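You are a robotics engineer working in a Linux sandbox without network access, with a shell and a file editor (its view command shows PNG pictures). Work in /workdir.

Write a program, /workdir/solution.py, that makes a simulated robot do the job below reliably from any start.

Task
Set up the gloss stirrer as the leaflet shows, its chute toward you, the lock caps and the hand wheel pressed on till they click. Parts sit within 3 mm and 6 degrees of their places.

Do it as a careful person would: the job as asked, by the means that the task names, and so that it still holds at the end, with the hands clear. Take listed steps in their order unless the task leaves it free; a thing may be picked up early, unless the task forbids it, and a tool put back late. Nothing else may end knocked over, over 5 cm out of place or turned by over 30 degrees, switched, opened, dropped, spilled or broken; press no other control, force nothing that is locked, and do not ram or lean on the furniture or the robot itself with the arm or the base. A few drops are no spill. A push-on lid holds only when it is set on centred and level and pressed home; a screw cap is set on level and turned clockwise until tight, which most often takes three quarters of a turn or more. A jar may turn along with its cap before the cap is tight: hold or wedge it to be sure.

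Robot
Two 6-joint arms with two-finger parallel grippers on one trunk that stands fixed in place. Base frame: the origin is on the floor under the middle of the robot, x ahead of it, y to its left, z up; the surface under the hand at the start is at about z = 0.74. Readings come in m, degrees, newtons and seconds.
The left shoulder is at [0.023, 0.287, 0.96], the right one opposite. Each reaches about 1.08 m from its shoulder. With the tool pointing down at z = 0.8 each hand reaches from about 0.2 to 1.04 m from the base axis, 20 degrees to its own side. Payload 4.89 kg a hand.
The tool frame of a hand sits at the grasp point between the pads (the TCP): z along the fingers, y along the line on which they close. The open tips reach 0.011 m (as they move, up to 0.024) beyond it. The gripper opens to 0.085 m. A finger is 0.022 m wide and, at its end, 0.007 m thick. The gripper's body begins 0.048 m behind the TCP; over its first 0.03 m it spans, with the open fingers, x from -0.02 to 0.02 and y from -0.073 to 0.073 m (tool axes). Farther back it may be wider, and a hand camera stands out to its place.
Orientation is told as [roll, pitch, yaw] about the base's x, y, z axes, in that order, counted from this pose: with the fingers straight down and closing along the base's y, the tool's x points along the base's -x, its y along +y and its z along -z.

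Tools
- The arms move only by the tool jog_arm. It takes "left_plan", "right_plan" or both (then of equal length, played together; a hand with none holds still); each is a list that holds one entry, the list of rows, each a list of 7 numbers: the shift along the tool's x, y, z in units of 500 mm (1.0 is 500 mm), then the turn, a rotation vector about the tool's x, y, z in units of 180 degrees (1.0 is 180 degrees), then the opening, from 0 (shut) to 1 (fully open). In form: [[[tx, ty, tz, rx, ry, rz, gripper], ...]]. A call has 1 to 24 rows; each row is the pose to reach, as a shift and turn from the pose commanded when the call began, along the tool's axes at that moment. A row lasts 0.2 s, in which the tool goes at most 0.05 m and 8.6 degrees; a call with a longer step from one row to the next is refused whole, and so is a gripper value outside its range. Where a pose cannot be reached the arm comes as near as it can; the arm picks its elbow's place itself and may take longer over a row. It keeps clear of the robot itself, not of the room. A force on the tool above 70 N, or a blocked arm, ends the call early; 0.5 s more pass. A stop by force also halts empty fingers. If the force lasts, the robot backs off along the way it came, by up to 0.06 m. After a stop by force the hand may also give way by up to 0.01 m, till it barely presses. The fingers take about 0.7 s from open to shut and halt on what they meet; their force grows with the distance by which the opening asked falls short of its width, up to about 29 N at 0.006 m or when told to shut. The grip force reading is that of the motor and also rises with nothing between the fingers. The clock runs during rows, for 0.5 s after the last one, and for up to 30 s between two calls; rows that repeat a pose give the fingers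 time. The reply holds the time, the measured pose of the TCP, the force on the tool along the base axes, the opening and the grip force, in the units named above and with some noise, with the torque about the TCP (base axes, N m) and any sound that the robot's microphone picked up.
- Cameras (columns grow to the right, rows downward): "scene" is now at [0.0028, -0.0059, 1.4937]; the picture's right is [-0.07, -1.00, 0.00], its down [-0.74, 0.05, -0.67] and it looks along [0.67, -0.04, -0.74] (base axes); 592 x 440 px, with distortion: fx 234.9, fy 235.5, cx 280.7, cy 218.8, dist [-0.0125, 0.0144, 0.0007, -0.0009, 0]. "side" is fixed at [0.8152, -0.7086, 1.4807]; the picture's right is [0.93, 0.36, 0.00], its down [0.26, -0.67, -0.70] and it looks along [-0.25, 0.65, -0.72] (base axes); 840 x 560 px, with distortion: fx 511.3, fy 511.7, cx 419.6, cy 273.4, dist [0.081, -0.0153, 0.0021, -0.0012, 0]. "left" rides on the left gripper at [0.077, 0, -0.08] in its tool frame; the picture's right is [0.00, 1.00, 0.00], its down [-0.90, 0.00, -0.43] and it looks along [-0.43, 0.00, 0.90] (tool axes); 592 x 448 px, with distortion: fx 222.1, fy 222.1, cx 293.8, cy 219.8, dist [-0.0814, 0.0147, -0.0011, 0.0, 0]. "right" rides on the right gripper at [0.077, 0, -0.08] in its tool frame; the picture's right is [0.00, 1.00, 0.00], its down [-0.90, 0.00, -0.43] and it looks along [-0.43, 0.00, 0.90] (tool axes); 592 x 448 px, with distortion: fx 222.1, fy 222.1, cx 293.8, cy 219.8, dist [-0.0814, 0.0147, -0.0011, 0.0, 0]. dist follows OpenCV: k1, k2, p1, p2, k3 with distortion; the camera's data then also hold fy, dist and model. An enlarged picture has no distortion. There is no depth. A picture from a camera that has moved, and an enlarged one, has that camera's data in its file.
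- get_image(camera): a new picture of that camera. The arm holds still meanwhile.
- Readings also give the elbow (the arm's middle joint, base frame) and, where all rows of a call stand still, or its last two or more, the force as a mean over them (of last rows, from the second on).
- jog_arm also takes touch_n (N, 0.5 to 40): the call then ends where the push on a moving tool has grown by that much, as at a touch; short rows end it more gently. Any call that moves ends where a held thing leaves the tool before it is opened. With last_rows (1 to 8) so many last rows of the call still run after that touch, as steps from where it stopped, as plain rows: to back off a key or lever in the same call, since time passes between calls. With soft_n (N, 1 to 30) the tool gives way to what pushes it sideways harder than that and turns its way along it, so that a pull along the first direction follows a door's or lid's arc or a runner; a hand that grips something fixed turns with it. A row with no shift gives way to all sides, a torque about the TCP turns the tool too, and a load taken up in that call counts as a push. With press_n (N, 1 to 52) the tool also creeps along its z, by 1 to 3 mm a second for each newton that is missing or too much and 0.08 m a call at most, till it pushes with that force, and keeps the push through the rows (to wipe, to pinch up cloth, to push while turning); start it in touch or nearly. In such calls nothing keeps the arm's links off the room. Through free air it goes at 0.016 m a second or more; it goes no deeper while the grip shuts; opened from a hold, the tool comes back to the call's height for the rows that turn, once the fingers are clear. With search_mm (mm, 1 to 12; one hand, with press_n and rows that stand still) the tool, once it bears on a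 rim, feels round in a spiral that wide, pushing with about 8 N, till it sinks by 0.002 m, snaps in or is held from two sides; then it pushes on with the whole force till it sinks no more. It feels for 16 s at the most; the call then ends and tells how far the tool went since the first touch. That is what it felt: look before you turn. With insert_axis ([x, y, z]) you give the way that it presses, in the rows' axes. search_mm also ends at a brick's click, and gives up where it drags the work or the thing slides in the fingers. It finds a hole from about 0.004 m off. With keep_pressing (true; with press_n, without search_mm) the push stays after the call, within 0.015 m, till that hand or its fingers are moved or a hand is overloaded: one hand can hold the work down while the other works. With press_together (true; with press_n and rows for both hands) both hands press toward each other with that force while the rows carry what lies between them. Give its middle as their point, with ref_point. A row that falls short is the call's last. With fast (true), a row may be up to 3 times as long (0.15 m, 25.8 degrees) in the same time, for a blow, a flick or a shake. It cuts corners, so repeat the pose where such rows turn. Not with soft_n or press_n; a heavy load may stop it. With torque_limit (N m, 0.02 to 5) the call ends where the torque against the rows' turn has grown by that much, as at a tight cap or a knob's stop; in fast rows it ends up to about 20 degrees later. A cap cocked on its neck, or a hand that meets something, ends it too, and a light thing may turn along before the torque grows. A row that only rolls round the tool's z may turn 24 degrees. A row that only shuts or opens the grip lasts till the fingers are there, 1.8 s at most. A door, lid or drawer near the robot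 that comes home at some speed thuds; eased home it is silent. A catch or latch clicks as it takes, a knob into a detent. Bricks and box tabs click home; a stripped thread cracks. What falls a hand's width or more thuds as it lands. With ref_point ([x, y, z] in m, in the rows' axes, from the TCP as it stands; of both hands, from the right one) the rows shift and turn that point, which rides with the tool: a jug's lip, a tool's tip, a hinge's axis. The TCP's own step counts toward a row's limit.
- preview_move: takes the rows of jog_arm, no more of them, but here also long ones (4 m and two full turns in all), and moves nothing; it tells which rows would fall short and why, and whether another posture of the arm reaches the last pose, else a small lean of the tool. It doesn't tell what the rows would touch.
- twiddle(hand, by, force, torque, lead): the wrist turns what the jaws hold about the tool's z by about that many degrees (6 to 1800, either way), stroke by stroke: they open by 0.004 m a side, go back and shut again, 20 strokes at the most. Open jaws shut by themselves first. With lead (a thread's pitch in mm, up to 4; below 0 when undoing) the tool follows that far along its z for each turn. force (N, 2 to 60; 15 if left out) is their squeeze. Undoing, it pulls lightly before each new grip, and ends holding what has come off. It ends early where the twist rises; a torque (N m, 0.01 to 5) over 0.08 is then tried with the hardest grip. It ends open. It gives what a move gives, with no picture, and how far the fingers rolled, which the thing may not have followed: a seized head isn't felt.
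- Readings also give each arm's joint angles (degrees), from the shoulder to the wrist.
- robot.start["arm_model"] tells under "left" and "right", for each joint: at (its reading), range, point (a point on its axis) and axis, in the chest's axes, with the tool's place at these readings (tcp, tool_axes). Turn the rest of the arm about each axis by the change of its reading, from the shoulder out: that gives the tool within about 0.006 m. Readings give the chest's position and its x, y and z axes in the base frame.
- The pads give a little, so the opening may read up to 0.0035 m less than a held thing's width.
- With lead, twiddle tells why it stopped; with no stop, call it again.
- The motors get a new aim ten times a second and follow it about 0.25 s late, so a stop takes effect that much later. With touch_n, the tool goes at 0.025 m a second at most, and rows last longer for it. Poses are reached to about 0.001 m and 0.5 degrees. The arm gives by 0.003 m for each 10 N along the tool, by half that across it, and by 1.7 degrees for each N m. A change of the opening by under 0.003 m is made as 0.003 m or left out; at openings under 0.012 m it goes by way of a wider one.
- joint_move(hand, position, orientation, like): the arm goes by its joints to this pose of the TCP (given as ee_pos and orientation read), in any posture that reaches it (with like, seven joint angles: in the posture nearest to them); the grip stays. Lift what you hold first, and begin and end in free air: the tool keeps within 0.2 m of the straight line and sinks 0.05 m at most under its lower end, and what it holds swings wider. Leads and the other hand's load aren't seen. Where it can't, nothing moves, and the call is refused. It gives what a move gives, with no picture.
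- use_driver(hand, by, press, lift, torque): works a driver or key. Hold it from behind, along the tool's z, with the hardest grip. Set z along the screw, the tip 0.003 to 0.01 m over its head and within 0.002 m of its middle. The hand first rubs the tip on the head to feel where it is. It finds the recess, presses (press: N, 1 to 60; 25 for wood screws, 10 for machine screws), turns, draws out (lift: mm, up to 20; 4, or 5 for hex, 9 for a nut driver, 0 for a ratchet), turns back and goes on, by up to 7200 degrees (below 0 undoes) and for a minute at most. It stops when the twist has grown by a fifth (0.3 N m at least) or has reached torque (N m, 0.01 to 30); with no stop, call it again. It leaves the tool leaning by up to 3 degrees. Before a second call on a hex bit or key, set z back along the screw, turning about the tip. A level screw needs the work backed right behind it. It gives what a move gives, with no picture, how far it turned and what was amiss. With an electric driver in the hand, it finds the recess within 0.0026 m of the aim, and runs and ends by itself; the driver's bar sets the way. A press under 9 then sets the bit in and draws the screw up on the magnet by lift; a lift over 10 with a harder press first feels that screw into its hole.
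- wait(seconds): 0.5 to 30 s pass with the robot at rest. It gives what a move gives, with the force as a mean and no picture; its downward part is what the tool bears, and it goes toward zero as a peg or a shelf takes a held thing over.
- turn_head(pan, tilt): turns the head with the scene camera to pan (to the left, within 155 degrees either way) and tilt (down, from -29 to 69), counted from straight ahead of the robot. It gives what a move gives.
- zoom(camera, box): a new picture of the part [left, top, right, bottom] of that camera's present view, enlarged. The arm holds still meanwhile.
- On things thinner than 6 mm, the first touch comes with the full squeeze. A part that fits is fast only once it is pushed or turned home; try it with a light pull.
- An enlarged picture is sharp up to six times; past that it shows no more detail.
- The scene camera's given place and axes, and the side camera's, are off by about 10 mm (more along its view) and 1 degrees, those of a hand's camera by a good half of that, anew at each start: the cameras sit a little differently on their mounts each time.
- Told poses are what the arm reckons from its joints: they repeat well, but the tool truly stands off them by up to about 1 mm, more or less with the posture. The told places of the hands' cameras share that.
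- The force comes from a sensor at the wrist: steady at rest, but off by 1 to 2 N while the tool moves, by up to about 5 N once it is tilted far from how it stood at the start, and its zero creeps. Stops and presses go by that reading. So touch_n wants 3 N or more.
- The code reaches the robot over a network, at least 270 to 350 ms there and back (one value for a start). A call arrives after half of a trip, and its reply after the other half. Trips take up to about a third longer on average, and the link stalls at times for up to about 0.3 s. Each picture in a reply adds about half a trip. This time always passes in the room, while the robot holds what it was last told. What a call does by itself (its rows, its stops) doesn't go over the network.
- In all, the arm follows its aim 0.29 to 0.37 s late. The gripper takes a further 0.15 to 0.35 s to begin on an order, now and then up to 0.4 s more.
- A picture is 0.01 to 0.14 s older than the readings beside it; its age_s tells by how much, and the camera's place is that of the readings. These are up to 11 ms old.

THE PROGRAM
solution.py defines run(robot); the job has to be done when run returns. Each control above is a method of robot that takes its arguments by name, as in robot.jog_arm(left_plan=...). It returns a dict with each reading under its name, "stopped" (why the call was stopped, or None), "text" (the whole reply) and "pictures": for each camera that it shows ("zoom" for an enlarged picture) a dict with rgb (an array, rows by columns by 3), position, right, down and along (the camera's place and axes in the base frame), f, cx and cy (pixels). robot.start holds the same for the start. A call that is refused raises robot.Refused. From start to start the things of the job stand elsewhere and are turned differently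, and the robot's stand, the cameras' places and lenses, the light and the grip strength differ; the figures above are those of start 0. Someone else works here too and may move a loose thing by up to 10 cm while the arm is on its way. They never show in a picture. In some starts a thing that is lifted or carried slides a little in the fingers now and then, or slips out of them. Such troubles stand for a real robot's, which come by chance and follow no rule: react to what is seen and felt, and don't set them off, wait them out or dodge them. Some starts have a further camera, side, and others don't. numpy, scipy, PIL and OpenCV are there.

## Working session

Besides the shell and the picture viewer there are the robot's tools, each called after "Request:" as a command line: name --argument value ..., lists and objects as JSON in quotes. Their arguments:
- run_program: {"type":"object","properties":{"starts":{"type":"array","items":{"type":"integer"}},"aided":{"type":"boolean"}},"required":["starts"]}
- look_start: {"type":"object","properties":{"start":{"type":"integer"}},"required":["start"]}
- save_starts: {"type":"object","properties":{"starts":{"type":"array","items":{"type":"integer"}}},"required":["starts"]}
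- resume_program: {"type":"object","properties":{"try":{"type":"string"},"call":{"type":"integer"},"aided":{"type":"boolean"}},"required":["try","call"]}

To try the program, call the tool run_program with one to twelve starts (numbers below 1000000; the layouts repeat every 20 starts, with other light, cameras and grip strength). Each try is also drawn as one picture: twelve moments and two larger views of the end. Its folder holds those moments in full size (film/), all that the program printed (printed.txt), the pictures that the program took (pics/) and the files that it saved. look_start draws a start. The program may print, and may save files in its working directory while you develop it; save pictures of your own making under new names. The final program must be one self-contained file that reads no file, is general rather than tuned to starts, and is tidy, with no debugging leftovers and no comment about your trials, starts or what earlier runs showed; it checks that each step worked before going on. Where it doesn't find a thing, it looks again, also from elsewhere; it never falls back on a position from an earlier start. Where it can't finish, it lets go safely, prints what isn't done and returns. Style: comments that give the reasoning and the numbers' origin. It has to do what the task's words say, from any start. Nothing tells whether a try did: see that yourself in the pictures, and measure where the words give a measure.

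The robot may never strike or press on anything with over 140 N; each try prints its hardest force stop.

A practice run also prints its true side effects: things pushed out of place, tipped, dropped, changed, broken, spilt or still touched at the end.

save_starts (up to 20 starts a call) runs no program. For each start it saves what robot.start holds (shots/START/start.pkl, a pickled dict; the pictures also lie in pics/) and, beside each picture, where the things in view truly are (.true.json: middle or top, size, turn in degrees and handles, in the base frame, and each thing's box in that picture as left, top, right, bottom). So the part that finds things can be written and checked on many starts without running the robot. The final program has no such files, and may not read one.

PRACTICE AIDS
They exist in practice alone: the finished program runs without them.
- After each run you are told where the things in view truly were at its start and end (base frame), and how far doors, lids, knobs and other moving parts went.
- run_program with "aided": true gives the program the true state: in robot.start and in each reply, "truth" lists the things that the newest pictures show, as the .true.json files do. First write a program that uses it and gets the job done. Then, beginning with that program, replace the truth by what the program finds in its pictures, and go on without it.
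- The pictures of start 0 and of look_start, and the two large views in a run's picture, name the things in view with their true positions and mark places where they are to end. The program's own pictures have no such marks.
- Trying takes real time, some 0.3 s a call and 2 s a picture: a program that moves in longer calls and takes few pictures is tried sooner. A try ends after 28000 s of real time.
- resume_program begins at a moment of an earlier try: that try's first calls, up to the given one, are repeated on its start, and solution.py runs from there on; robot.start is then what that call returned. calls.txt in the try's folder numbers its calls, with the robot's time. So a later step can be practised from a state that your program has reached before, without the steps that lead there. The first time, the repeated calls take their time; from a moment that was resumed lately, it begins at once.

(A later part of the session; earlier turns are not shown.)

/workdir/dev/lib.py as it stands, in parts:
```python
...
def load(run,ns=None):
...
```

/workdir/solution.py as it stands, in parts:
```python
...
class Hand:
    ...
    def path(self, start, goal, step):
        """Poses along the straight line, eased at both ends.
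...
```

View /tmp/a.png

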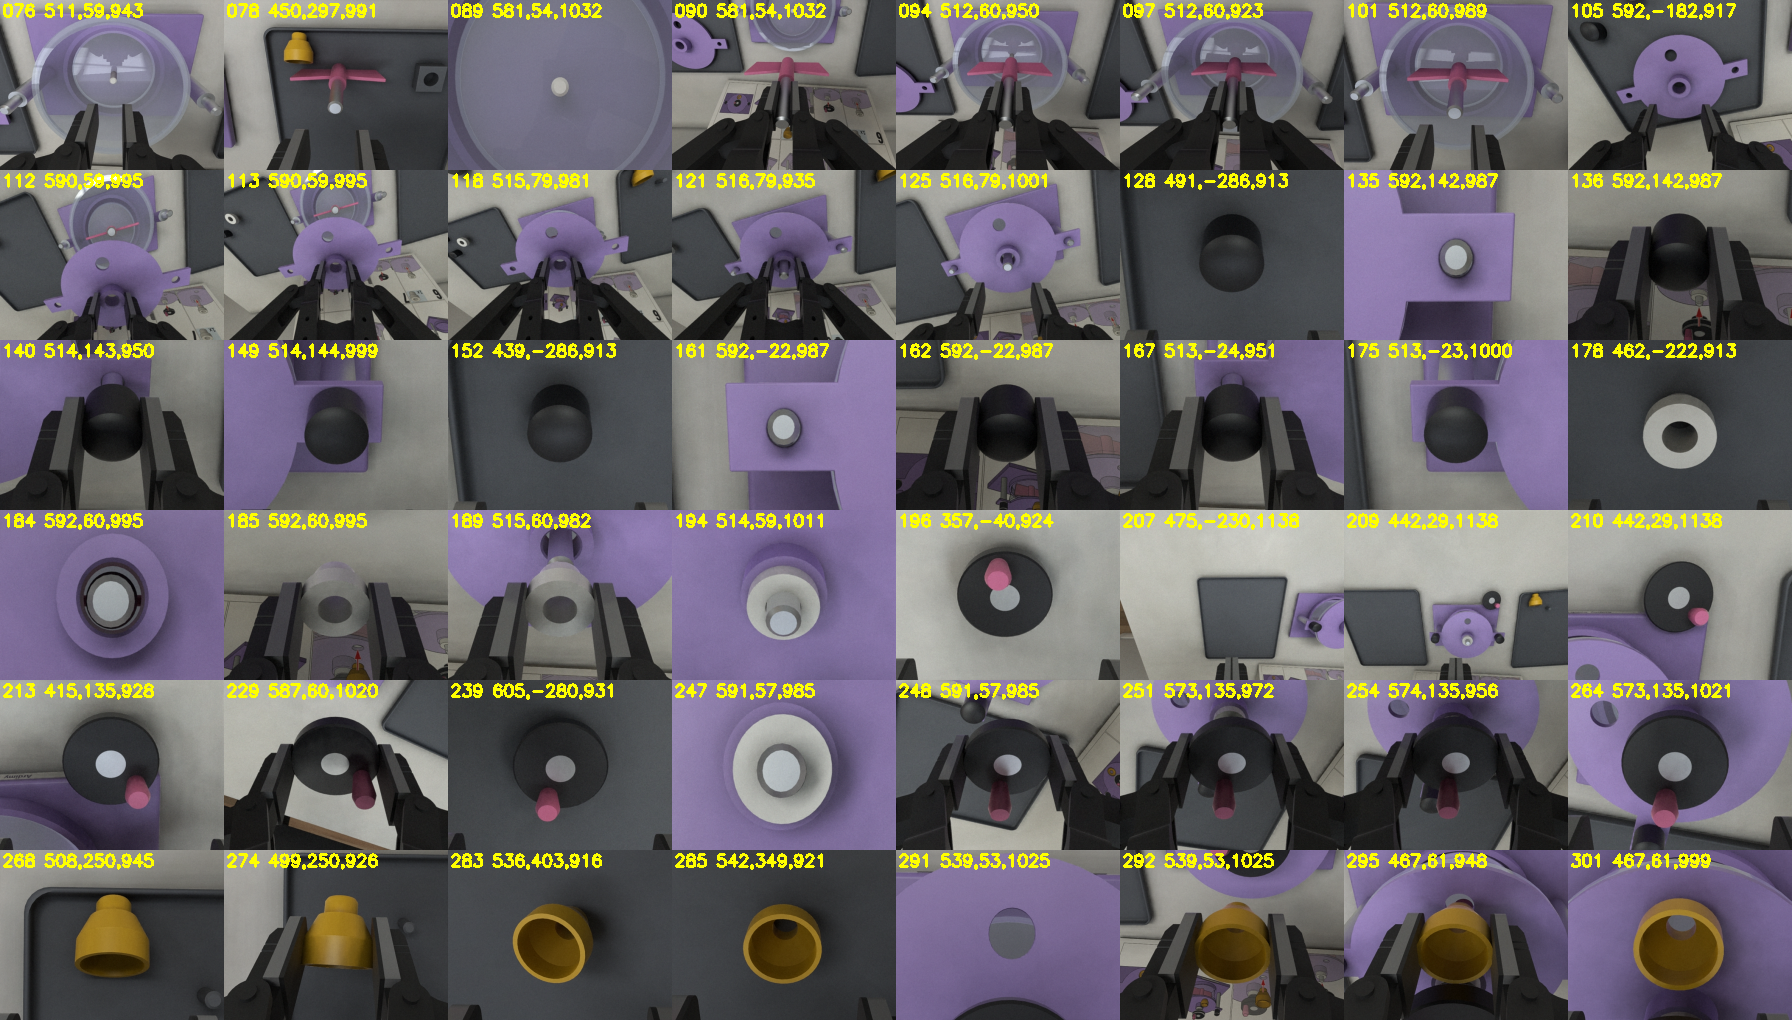

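Request:
run_program --starts '[3000,3021,3042,3063,3084,3105,3126,3147,3168,3189]'

```text
start 3000: the program ran to its end; ended at 551 s after 234 calls; force stops 0; side effects: none; picture: runs/031_start3000/film.png
truly, at the start (base frame, m): stirrer bowl middle [0.774, 0.276, 0.777], turned -88.0 degrees; stirring paddle middle [0.641, 0.231, 0.795], turned -88.0 degrees; stirrer lid middle [0.755, -0.309, 0.757], turned -92.0 degrees; shaft bushing middle [0.627, -0.325, 0.754], turned -92.0 degrees; glitter chute middle [0.6, 0.313, 0.759], turned 93.0 degrees; lock cap middle [0.602, -0.39, 0.754], turned -92.0 degrees; lock cap middle [0.654, -0.391, 0.754], turned -92.0 degrees; hand wheel middle [0.512, -0.21, 0.76], turned 57.0 degrees; bowl tray middle [0.724, 0.274, 0.751], turned -88.0 degrees; stirrer lid tray middle [0.703, -0.308, 0.746], turned -92.0 degrees; dishtowel middle [0.724, 0.576, 0.759], its own corners [[0.697, 0.661, 0.743], [0.617, 0.503, 0.743], [0.812, 0.485, 0.743], [0.76, 0.712, 0.743]], 31% lying open; stirrer stand middle [0.688, -0.04, 0.789], turned -90.0 degrees
truly, at the end (base frame, m): stirrer bowl middle [0.688, -0.04, 0.787], turned -88.0 degrees; stirring paddle middle [0.688, -0.04, 0.809], turned -90.0 degrees; stirrer lid middle [0.688, -0.039, 0.827], turned -90.0 degrees; shaft bushing middle [0.688, -0.04, 0.838], turned -91.0 degrees; glitter chute middle [0.644, -0.039, 0.832], turned 94.0 degrees; lock cap middle [0.688, -0.123, 0.835], turned -150.0 degrees; lock cap middle [0.688, 0.043, 0.835], turned -92.0 degrees; hand wheel middle [0.688, -0.04, 0.869], turned -90.0 degrees; dishtowel middle [0.724, 0.576, 0.759], its own corners [[0.697, 0.661, 0.743], [0.617, 0.503, 0.743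], [0.812, 0.485, 0.743], [0.76, 0.712, 0.743]], 31% lying open; stirrer lid tray middle [0.703, -0.308, 0.746], turned -92.0 degrees
Trying again, as the fingers missed the right lock cap.
The stirrer is set up.

start 3021: the program ran to its end; ended at 686 s after 237 calls; force stops 0; side effects: none; picture: runs/031_start3021/film.png
truly, at the start (base frame, m): stirrer bowl middle [0.666, 0.318, 0.777], turned -91.0 degrees; stirring paddle middle [0.531, 0.281, 0.795], turned -91.0 degrees; stirrer lid middle [0.715, -0.217, 0.757], turned -89.0 degrees; shaft bushing middle [0.589, -0.239, 0.754], turned -89.0 degrees; glitter chute middle [0.569, 0.467, 0.755], turned -16.0 degrees; lock cap middle [0.567, -0.304, 0.754], turned -89.0 degrees; lock cap middle [0.619, -0.303, 0.754], turned -89.0 degrees; hand wheel middle [0.443, -0.109, 0.76], turned 102.0 degrees; stirrer lid tray middle [0.663, -0.218, 0.746], turned -89.0 degrees; bowl tray middle [0.616, 0.319, 0.751], turned -91.0 degrees; stirrer stand middle [0.638, 0.06, 0.789], turned -90.0 degrees; dishtowel middle [0.674, 0.676, 0.759], its own corners [[0.647, 0.761, 0.743], [0.568, 0.603, 0.743], [0.762, 0.585, 0.743], [0.71, 0.812, 0.743]], 31% lying open
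truly, at the end (base frame, m): stirrer bowl middle [0.639, 0.06, 0.787], turned -95.0 degrees; stirring paddle middle [0.639, 0.06, 0.809], turned -91.0 degrees; stirrer lid middle [0.639, 0.06, 0.827], turned -90.0 degrees; shaft bushing middle [0.639, 0.06, 0.838], turned -90.0 degrees; glitter chute middle [0.595, 0.06, 0.832], turned -85.0 degrees; lock cap middle [0.638, -0.023, 0.835], turned -89.0 degrees; lock cap middle [0.638, 0.143, 0.835], turned -78.0 degrees; hand wheel middle [0.639, 0.06, 0.869], turned -90.0 degrees; bowl tray middle [0.616, 0.319, 0.751], turned -91.0 degrees; dishtowel middle [0.674, 0.676, 0.759], its own corners [[0.647, 0.761, 0.743], [0.568, 0.603, 0.743], [0.762, 0.585, 0.743], [0.71, 0.812, 0.743]], 31% lying open; stirrer lid tray middle [0.663, -0.218, 0.746], turned -89.0 degrees
Trying again, as the right hand did not get where it should: stopped in row 9 (right hand): the held thing left the tool; the commanded pose is now the measured one.
Trying again, as the right hand did not get where it should: stopped in row 12 (right hand): the held thing left the tool; the commanded pose is now the measured one.
The stirrer is set up.

start 3042: the program ran to its end; ended at 593 s after 233 calls; force stops 0; side effects: none; picture: runs/031_start3042/film.png
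truly, at the start (base frame, m): stirrer bowl middle [0.718, 0.265, 0.777], turned -91.0 degrees; stirring paddle middle [0.582, 0.227, 0.795], turned -91.0 degrees; stirrer lid middle [0.715, -0.252, 0.757], turned -84.0 degrees; shaft bushing middle [0.591, -0.286, 0.754], turned -84.0 degrees; glitter chute middle [0.553, 0.335, 0.757], turned 70.0 degrees; lock cap middle [0.575, -0.353, 0.754], turned -84.0 degrees; lock cap middle [0.627, -0.347, 0.754], turned -84.0 degrees; hand wheel middle [0.427, -0.145, 0.76], turned 71.0 degrees; bowl tray middle [0.668, 0.265, 0.751], turned -91.0 degrees; stirrer lid tray middle [0.663, -0.258, 0.746], turned -84.0 degrees; stirrer stand middle [0.638, 0.01, 0.789], turned -90.0 degrees; dishtowel middle [0.674, 0.626, 0.759], its own corners [[0.647, 0.711, 0.743], [0.568, 0.553, 0.743], [0.762, 0.535, 0.743], [0.71, 0.762, 0.743]], 31% lying open
truly, at the end (base frame, m): stirrer bowl middle [0.639, 0.01, 0.787], turned -91.0 degrees; stirring paddle middle [0.64, 0.01, 0.809], turned -90.0 degrees; stirrer lid middle [0.639, 0.01, 0.827], turned -90.0 degrees; shaft bushing middle [0.639, 0.01, 0.838], turned -87.0 degrees; glitter chute middle [0.595, 0.01, 0.832], turned -16.0 degrees; lock cap middle [0.638, -0.073, 0.835], turned -83.0 degrees; lock cap middle [0.638, 0.093, 0.835], turned -82.0 degrees; hand wheel middle [0.64, 0.01, 0.869], turned -90.0 degrees; dishtowel middle [0.674, 0.626, 0.759], its own corners [[0.647, 0.711, 0.743], [0.568, 0.553, 0.743], [0.762, 0.535, 0.743], [0.71, 0.762, 0.743]], 31% lying open; bowl tray middle [0.67, 0.266, 0.751], turned -91.0 degrees; stirrer lid tray middle [0.663, -0.258, 0.746], turned -84.0 degrees
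The stirrer is set up.

start 3063: the program ran to its end; ended at 487 s after 210 calls; force stops 0; side effects: none; picture: runs/031_start3063/film.png
truly, at the start (base frame, m): stirrer bowl middle [0.676, 0.255, 0.777], turned -93.0 degrees; stirring paddle middle [0.539, 0.222, 0.795], turned -93.0 degrees; stirrer lid middle [0.655, -0.305, 0.757], turned -94.0 degrees; shaft bushing middle [0.527, -0.316, 0.754], turned -94.0 degrees; glitter chute middle [0.49, 0.211, 0.767], turned -112.0 degrees; lock cap middle [0.5, -0.379, 0.754], turned -94.0 degrees; lock cap middle [0.552, -0.383, 0.754], turned -94.0 degrees; hand wheel middle [0.46, -0.118, 0.76], turned -43.0 degrees; stirrer lid tray middle [0.603, -0.301, 0.746], turned -94.0 degrees; bowl tray middle [0.626, 0.258, 0.751], turned -93.0 degrees; stirrer stand middle [0.588, 0.01, 0.789], turned -90.0 degrees; stirrer leaflet middle [0.888, 0.016, 0.873], turned -92.0 degrees
truly, at the end (base frame, m): stirrer bowl middle [0.588, 0.009, 0.787], turned -93.0 degrees; stirring paddle middle [0.588, 0.009, 0.809], turned -90.0 degrees; stirrer lid middle [0.588, 0.01, 0.827], turned -90.0 degrees; shaft bushing middle [0.588, 0.009, 0.838], turned -95.0 degrees; glitter chute middle [0.545, 0.009, 0.832], turned -112.0 degrees; lock cap middle [0.588, -0.073, 0.835], turned -94.0 degrees; lock cap middle [0.588, 0.093, 0.835], turned -94.0 degrees; hand wheel middle [0.588, 0.009, 0.869], turned -90.0 degrees; stirrer lid tray middle [0.603, -0.301, 0.746], turned -94.0 degrees; dishtowel middle [0.624, 0.626, 0.759], its own corners [[0.597, 0.711, 0.743], [0.518, 0.553, 0.743], [0.712, 0.535, 0.743], [0.66, 0.762, 0.743]], 31% lying open; bowl tray middle [0.626, 0.258,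 0.751], turned -93.0 degrees
The stirrer is set up.

start 3084: the program ran to its end; ended at 486 s after 210 calls; force stops 0; side effects: none; picture: runs/031_start3084/film.png
truly, at the start (base frame, m): stirrer bowl middle [0.724, 0.3, 0.777], turned -87.0 degrees; stirring paddle middle [0.591, 0.254, 0.795], turned -87.0 degrees; stirrer lid middle [0.704, -0.262, 0.757], turned -89.0 degrees; shaft bushing middle [0.578, -0.283, 0.754], turned -89.0 degrees; glitter chute middle [0.699, 0.19, 0.759], turned -26.0 degrees; lock cap middle [0.555, -0.349, 0.754], turned -89.0 degrees; lock cap middle [0.607, -0.348, 0.754], turned -89.0 degrees; hand wheel middle [0.436, -0.194, 0.76], turned 117.0 degrees; bowl tray middle [0.674, 0.297, 0.751], turned -87.0 degrees; stirrer stand middle [0.638, 0.01, 0.789], turned -90.0 degrees; stirrer lid tray middle [0.652, -0.263, 0.746], turned -89.0 degrees; stirrer leaflet middle [0.937, 0.061, 0.873], turned -87.0 degrees
truly, at the end (base frame, m): stirrer bowl middle [0.638, 0.01, 0.787], turned -87.0 degrees; stirring paddle middle [0.638, 0.01, 0.809], turned -90.0 degrees; stirrer lid middle [0.638, 0.01, 0.827], turned -90.0 degrees; shaft bushing middle [0.638, 0.01, 0.838], turned -90.0 degrees; glitter chute middle [0.594, 0.01, 0.832], turned -25.0 degrees; lock cap middle [0.638, -0.073, 0.835], turned -90.0 degrees; lock cap middle [0.638, 0.093, 0.835], turned -89.0 degrees; hand wheel middle [0.638, 0.01, 0.869], turned -91.0 degrees; dishtowel middle [0.674, 0.626, 0.759], its own corners [[0.647, 0.711, 0.743], [0.568, 0.553, 0.743], [0.762, 0.535, 0.743], [0.71, 0.762, 0.743]], 31% lying open; bowl tray middle [0.674, 0.297, 0.751], turned -87.0 degrees; stirrer lid tray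 middle [0.652, -0.263, 0.746], turned -89.0 degrees
The stirrer is set up.

start 3105: the program ran to its end; ended at 485 s after 207 calls; force stops 0; side effects: none; picture: runs/031_start3105/film.png
truly, at the start (base frame, m): stirrer bowl middle [0.737, 0.216, 0.777], turned -97.0 degrees; stirring paddle middle [0.598, 0.193, 0.795], turned -97.0 degrees; stirrer lid middle [0.761, -0.361, 0.757], turned -97.0 degrees; shaft bushing middle [0.632, -0.364, 0.754], turned -97.0 degrees; glitter chute middle [0.612, 0.368, 0.757], turned -83.0 degrees; lock cap middle [0.601, -0.426, 0.754], turned -97.0 degrees; lock cap middle [0.653, -0.432, 0.754], turned -97.0 degrees; hand wheel middle [0.608, -0.287, 0.764], turned -122.0 degrees; bowl tray middle [0.687, 0.222, 0.751], turned -97.0 degrees; stirrer lid tray middle [0.709, -0.354, 0.746], turned -97.0 degrees; stirrer stand middle [0.688, -0.04, 0.789], turned -90.0 degrees; dishtowel middle [0.724, 0.576, 0.759], its own corners [[0.697, 0.661, 0.743], [0.618, 0.503, 0.743], [0.812, 0.485, 0.743], [0.76, 0.712, 0.743]], 31% lying open
truly, at the end (base frame, m): stirrer bowl middle [0.689, -0.041, 0.787], turned -97.0 degrees; stirring paddle middle [0.689, -0.041, 0.809], turned -90.0 degrees; stirrer lid middle [0.688, -0.04, 0.827], turned -90.0 degrees; shaft bushing middle [0.688, -0.041, 0.838], turned -98.0 degrees; glitter chute middle [0.644, -0.04, 0.832], turned -83.0 degrees; lock cap middle [0.688, -0.123, 0.835], turned -99.0 degrees; lock cap middle [0.688, 0.043, 0.835], turned -100.0 degrees; hand wheel middle [0.689, -0.041, 0.869], turned -92.0 degrees; stirrer lid tray middle [0.709, -0.354, 0.746], turned -97.0 degrees; dishtowel middle [0.724, 0.576, 0.759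], its own corners [[0.697, 0.661, 0.743], [0.618, 0.503, 0.743], [0.812, 0.485, 0.743], [0.76, 0.712, 0.743]], 31% lying open
The stirrer is set up.

start 3126: the program ran to its end; ended at 588 s after 238 calls; force stops 0; side effects: none; picture: runs/031_start3126/film.png
truly, at the start (base frame, m): stirrer bowl middle [0.765, 0.161, 0.777], turned -92.0 degrees; stirring paddle middle [0.628, 0.126, 0.795], turned -92.0 degrees; stirrer lid middle [0.755, -0.374, 0.757], turned -96.0 degrees; shaft bushing middle [0.626, -0.382, 0.754], turned -96.0 degrees; glitter chute middle [0.683, 0.356, 0.755], turned 18.0 degrees; lock cap middle [0.597, -0.445, 0.754], turned -96.0 degrees; lock cap middle [0.649, -0.45, 0.754], turned -96.0 degrees; hand wheel middle [0.613, -0.288, 0.764], turned 52.0 degrees; stirrer lid tray middle [0.703, -0.369, 0.746], turned -96.0 degrees; bowl tray middle [0.715, 0.163, 0.751], turned -92.0 degrees; stirrer stand middle [0.688, -0.09, 0.789], turned -90.0 degrees
truly, at the end (base frame, m): stirrer bowl middle [0.688, -0.089, 0.787], turned -92.0 degrees; stirring paddle middle [0.687, -0.088, 0.809], turned -90.0 degrees; stirrer lid middle [0.688, -0.089, 0.827], turned -90.0 degrees; shaft bushing middle [0.688, -0.089, 0.838], turned -94.0 degrees; glitter chute middle [0.643, -0.089, 0.832], turned -53.0 degrees; lock cap middle [0.688, -0.173, 0.835], turned -99.0 degrees; lock cap middle [0.688, -0.007, 0.835], turned -97.0 degrees; hand wheel middle [0.687, -0.088, 0.869], turned -91.0 degrees; stirrer lid tray middle [0.703, -0.369, 0.746], turned -96.0 degrees; dishtowel middle [0.724, 0.526, 0.759], its own corners [[0.697, 0.611, 0.743], [0.617, 0.453, 0.743], [0.812, 0.435, 0.743], [0.76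, 0.662, 0.743]], 31% lying open
The stirrer is set up.

start 3147: the program ran to its end; ended at 537 s after 226 calls; force stops 0; side effects: none; picture: runs/031_start3147/film.png
truly, at the start (base frame, m): stirrer bowl middle [0.769, 0.219, 0.777], turned -84.0 degrees; stirring paddle middle [0.639, 0.165, 0.795], turned -84.0 degrees; stirrer lid middle [0.811, -0.322, 0.757], turned -91.0 degrees; shaft bushing middle [0.683, -0.34, 0.754], turned -91.0 degrees; glitter chute middle [0.701, 0.352, 0.753], turned -111.0 degrees; lock cap middle [0.659, -0.405, 0.754], turned -91.0 degrees; lock cap middle [0.711, -0.406, 0.754], turned -91.0 degrees; hand wheel middle [0.536, -0.14, 0.76], turned 29.0 degrees; bowl tray middle [0.719, 0.214, 0.751], turned -84.0 degrees; stirrer stand middle [0.738, -0.04, 0.789], turned -90.0 degrees; stirrer lid tray middle [0.759, -0.321, 0.746], turned -91.0 degrees
truly, at the end (base frame, m): stirrer bowl middle [0.738, -0.04, 0.787], turned -84.0 degrees; stirring paddle middle [0.739, -0.04, 0.809], turned -90.0 degrees; stirrer lid middle [0.738, -0.04, 0.827], turned -90.0 degrees; shaft bushing middle [0.739, -0.04, 0.838], turned -91.0 degrees; glitter chute middle [0.694, -0.041, 0.832], turned 0.0 degrees; lock cap middle [0.738, -0.123, 0.835], turned -91.0 degrees; lock cap middle [0.738, 0.043, 0.835], turned -90.0 degrees; hand wheel middle [0.739, -0.04, 0.869], turned -91.0 degrees
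The stirrer is set up.

start 3168: the program ran to its end; ended at 488 s after 202 calls; force stops 0; side effects: none; picture: runs/031_start3168/film.png
truly, at the start (base frame, m): stirrer bowl middle [0.614, 0.237, 0.777], turned -94.0 degrees; stirring paddle middle [0.477, 0.206, 0.795], turned -94.0 degrees; stirrer lid middle [0.656, -0.327, 0.757], turned -96.0 degrees; shaft bushing middle [0.528, -0.334, 0.754], turned -96.0 degrees; glitter chute middle [0.573, 0.381, 0.755], turned -19.0 degrees; lock cap middle [0.498, -0.397, 0.754], turned -96.0 degrees; lock cap middle [0.55, -0.402, 0.754], turned -96.0 degrees; hand wheel middle [0.363, -0.233, 0.76], turned 31.0 degrees; stirrer lid tray middle [0.604, -0.322, 0.746], turned -96.0 degrees; bowl tray middle [0.564, 0.24, 0.751], turned -94.0 degrees; stirrer stand middle [0.588, -0.04, 0.789], turned -90.0 degrees
truly, at the end (base frame, m): stirrer bowl middle [0.589, -0.039, 0.787], turned -94.0 degrees; stirring paddle middle [0.589, -0.039, 0.809], turned -90.0 degrees; stirrer lid middle [0.588, -0.04, 0.827], turned -90.0 degrees; shaft bushing middle [0.589, -0.039, 0.838], turned -96.0 degrees; glitter chute middle [0.544, -0.04, 0.832], turned -100.0 degrees; lock cap middle [0.588, -0.123, 0.835], turned -96.0 degrees; lock cap middle [0.588, 0.043, 0.835], turned -96.0 degrees; hand wheel middle [0.589, -0.039, 0.869], turned -90.0 degrees; dishtowel middle [0.624, 0.576, 0.759], its own corners [[0.597, 0.661, 0.743], [0.518, 0.503, 0.743], [0.712, 0.485, 0.743], [0.66, 0.712, 0.743]], 31% lying open; stirrer lid tray middle [0.604, -0.322, 0.746], turned -96.0 degrees; bowl tray middle [0.564, 0.24, 0.751], turned -94.0 degrees
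The stirrer is set up.

start 3189: the program ran to its end; ended at 518 s after 219 calls; force stops 0; side effects: none; picture: runs/031_start3189/film.png
truly, at the start (base frame, m): stirrer bowl middle [0.719, 0.293, 0.777], turned -84.0 degrees; stirring paddle middle [0.589, 0.239, 0.795], turned -84.0 degrees; stirrer lid middle [0.76, -0.26, 0.757], turned -90.0 degrees; shaft bushing middle [0.633, -0.28, 0.754], turned -90.0 degrees; glitter chute middle [0.703, 0.397, 0.757], turned 177.0 degrees; lock cap middle [0.61, -0.345, 0.754], turned -90.0 degrees; lock cap middle [0.662, -0.345, 0.754], turned -90.0 degrees; hand wheel middle [0.486, -0.145, 0.76], turned 58.0 degrees; bowl tray middle [0.67, 0.288, 0.751], turned -84.0 degrees; stirrer lid tray middle [0.708, -0.26, 0.746], turned -90.0 degrees; stirrer stand middle [0.688, 0.01, 0.789], turned -90.0 degrees; stirrer leaflet middle [0.993, 0.1, 0.873], turned -90.0 degrees
truly, at the end (base frame, m): stirrer bowl middle [0.689, 0.01, 0.787], turned -84.0 degrees; stirring paddle middle [0.689, 0.01, 0.809], turned -90.0 degrees; stirrer lid middle [0.689, 0.01, 0.827], turned -90.0 degrees; shaft bushing middle [0.689, 0.01, 0.838], turned -90.0 degrees; glitter chute middle [0.645, 0.01, 0.832], turned 135.0 degrees; lock cap middle [0.688, -0.073, 0.835], turned -90.0 degrees; lock cap middle [0.688, 0.093, 0.835], turned -90.0 degrees; hand wheel middle [0.689, 0.01, 0.869], turned -90.0 degrees; bowl tray middle [0.67, 0.288, 0.751], turned -84.0 degrees; dishtowel middle [0.724, 0.626, 0.759], its own corners [[0.697, 0.711, 0.743], [0.618, 0.553, 0.743], [0.812, 0.535, 0.743], [0.76, 0.762, 0.743]], 31% lying open
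The stirrer is set up.
```

```bash
cd /workdir; cmp solution.py runs/031_start3042/solution.py && cmp solution.py runs/030_start2010/solution.py && echo same; cat runs/03[01]*/printed.txt | sed -E 's/stopped in row [0-9]+ .*left the tool.*/SLIP/' | sort | uniq -c; grep -l "left the tool" runs/03[01]*/printed.txt | wc -l; python3 - <<'E'
import glob,cv2,numpy as np,os,json
fs=sorted(f for f in glob.glob('/workdir/runs/031_start3042/pics/*.png') if 'zoom' in f)[-18:]
ims=[]
for f in fs:
    J=json.load(open(f[:-3]+'json'))
    c=cv2.resize(cv2.imread(f),(260,197),interpolation=cv2.INTER_AREA); cv2.putText(c,os.path.basename(f)[:3]+' %d,%d,%d'%tuple(np.array(J['position'])*1000),(2,16),0,0.55,(0,255,255),2); ims.append(c)
cv2.imwrite('/tmp/a.png',np.vstack([np.hstack(ims[i:i+6]) for i in range(0,18,6)]))
E
```

```text
same
     20 The stirrer is set up.
      1 Trying again, as the fingers missed the hand wheel.
      1 Trying again, as the fingers missed the right lock cap.
      2 Trying again, as the left hand did not get where it should: SLIP
      4 Trying again, as the right hand did not get where it should: SLIP
      2 Trying again, as the right hand did not get where it should: out of reach.
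5
```

View /tmp/a.png

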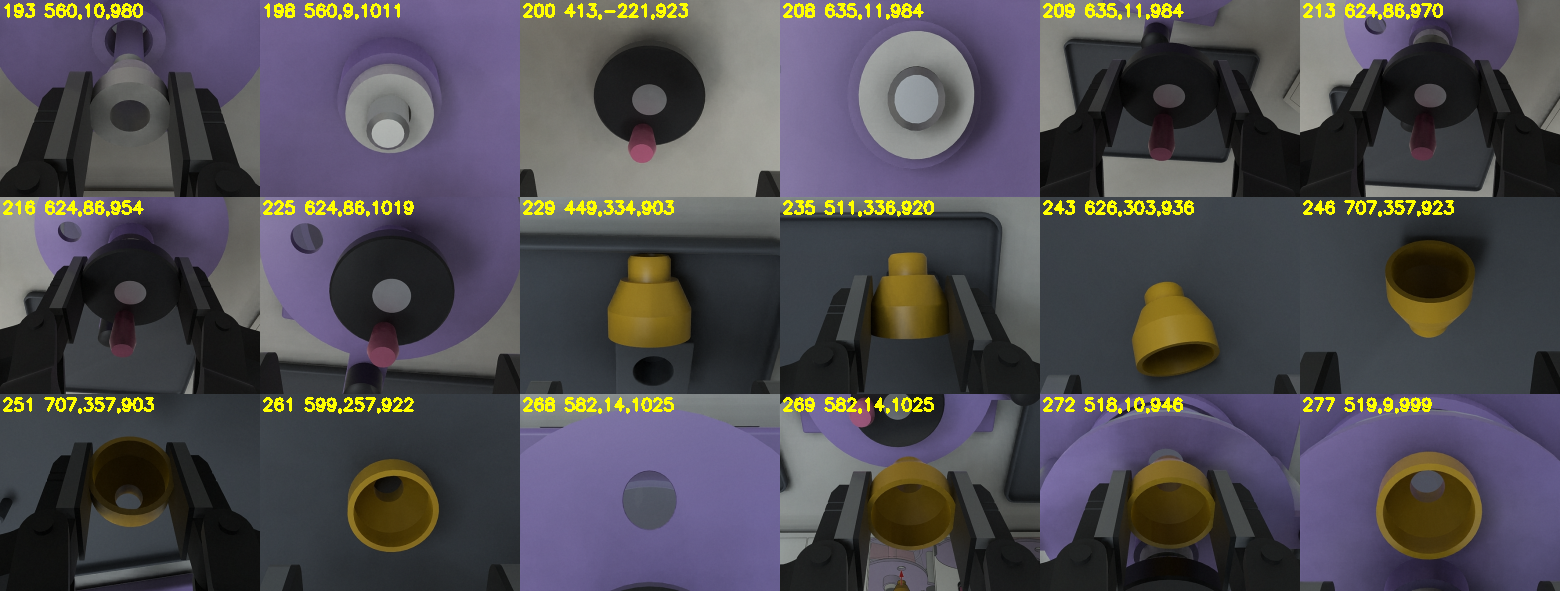

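View /workdir/runs/031_start3042/film.png

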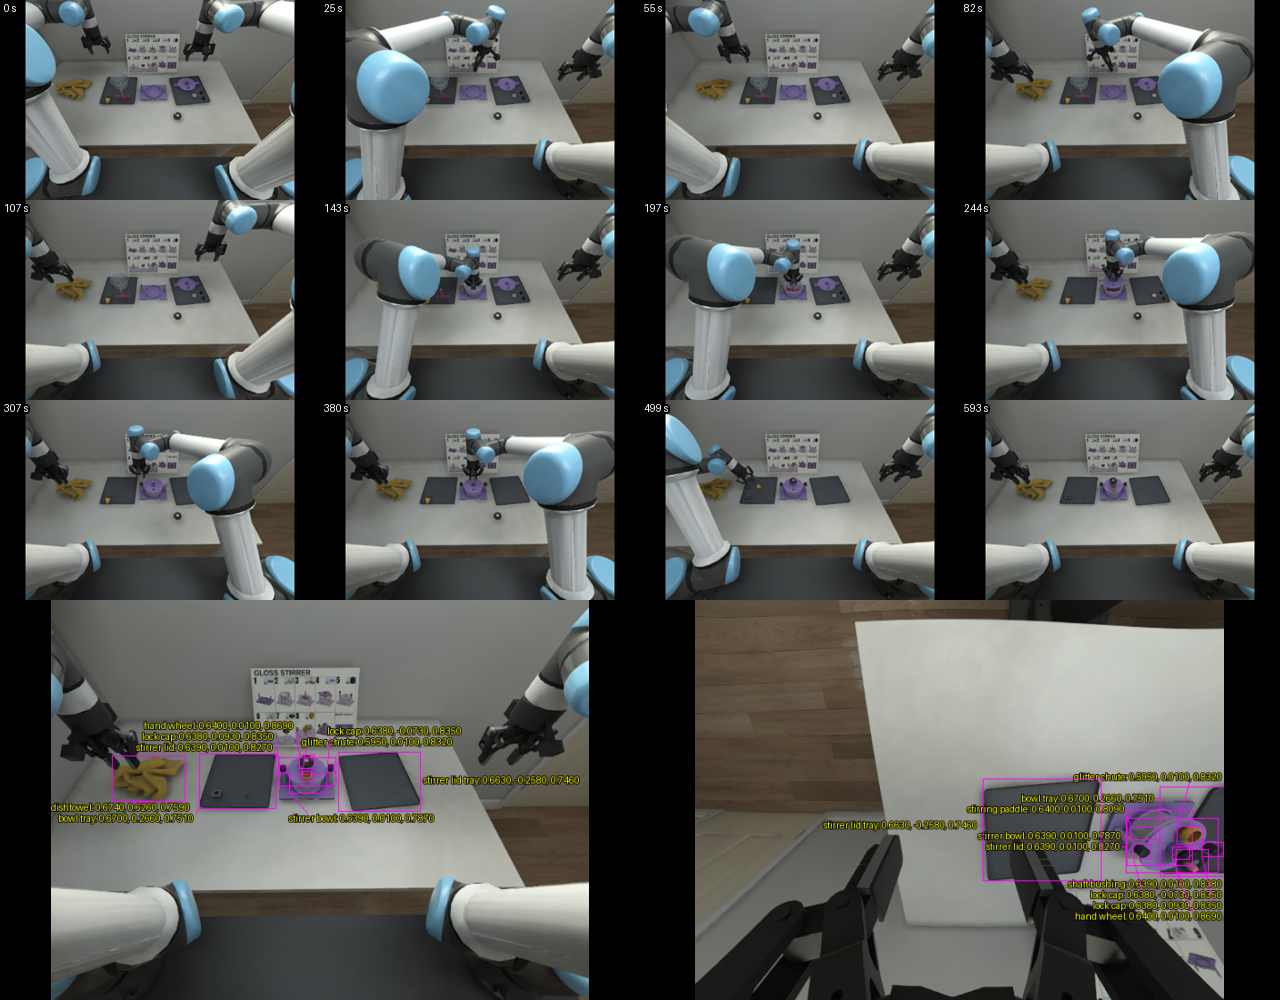

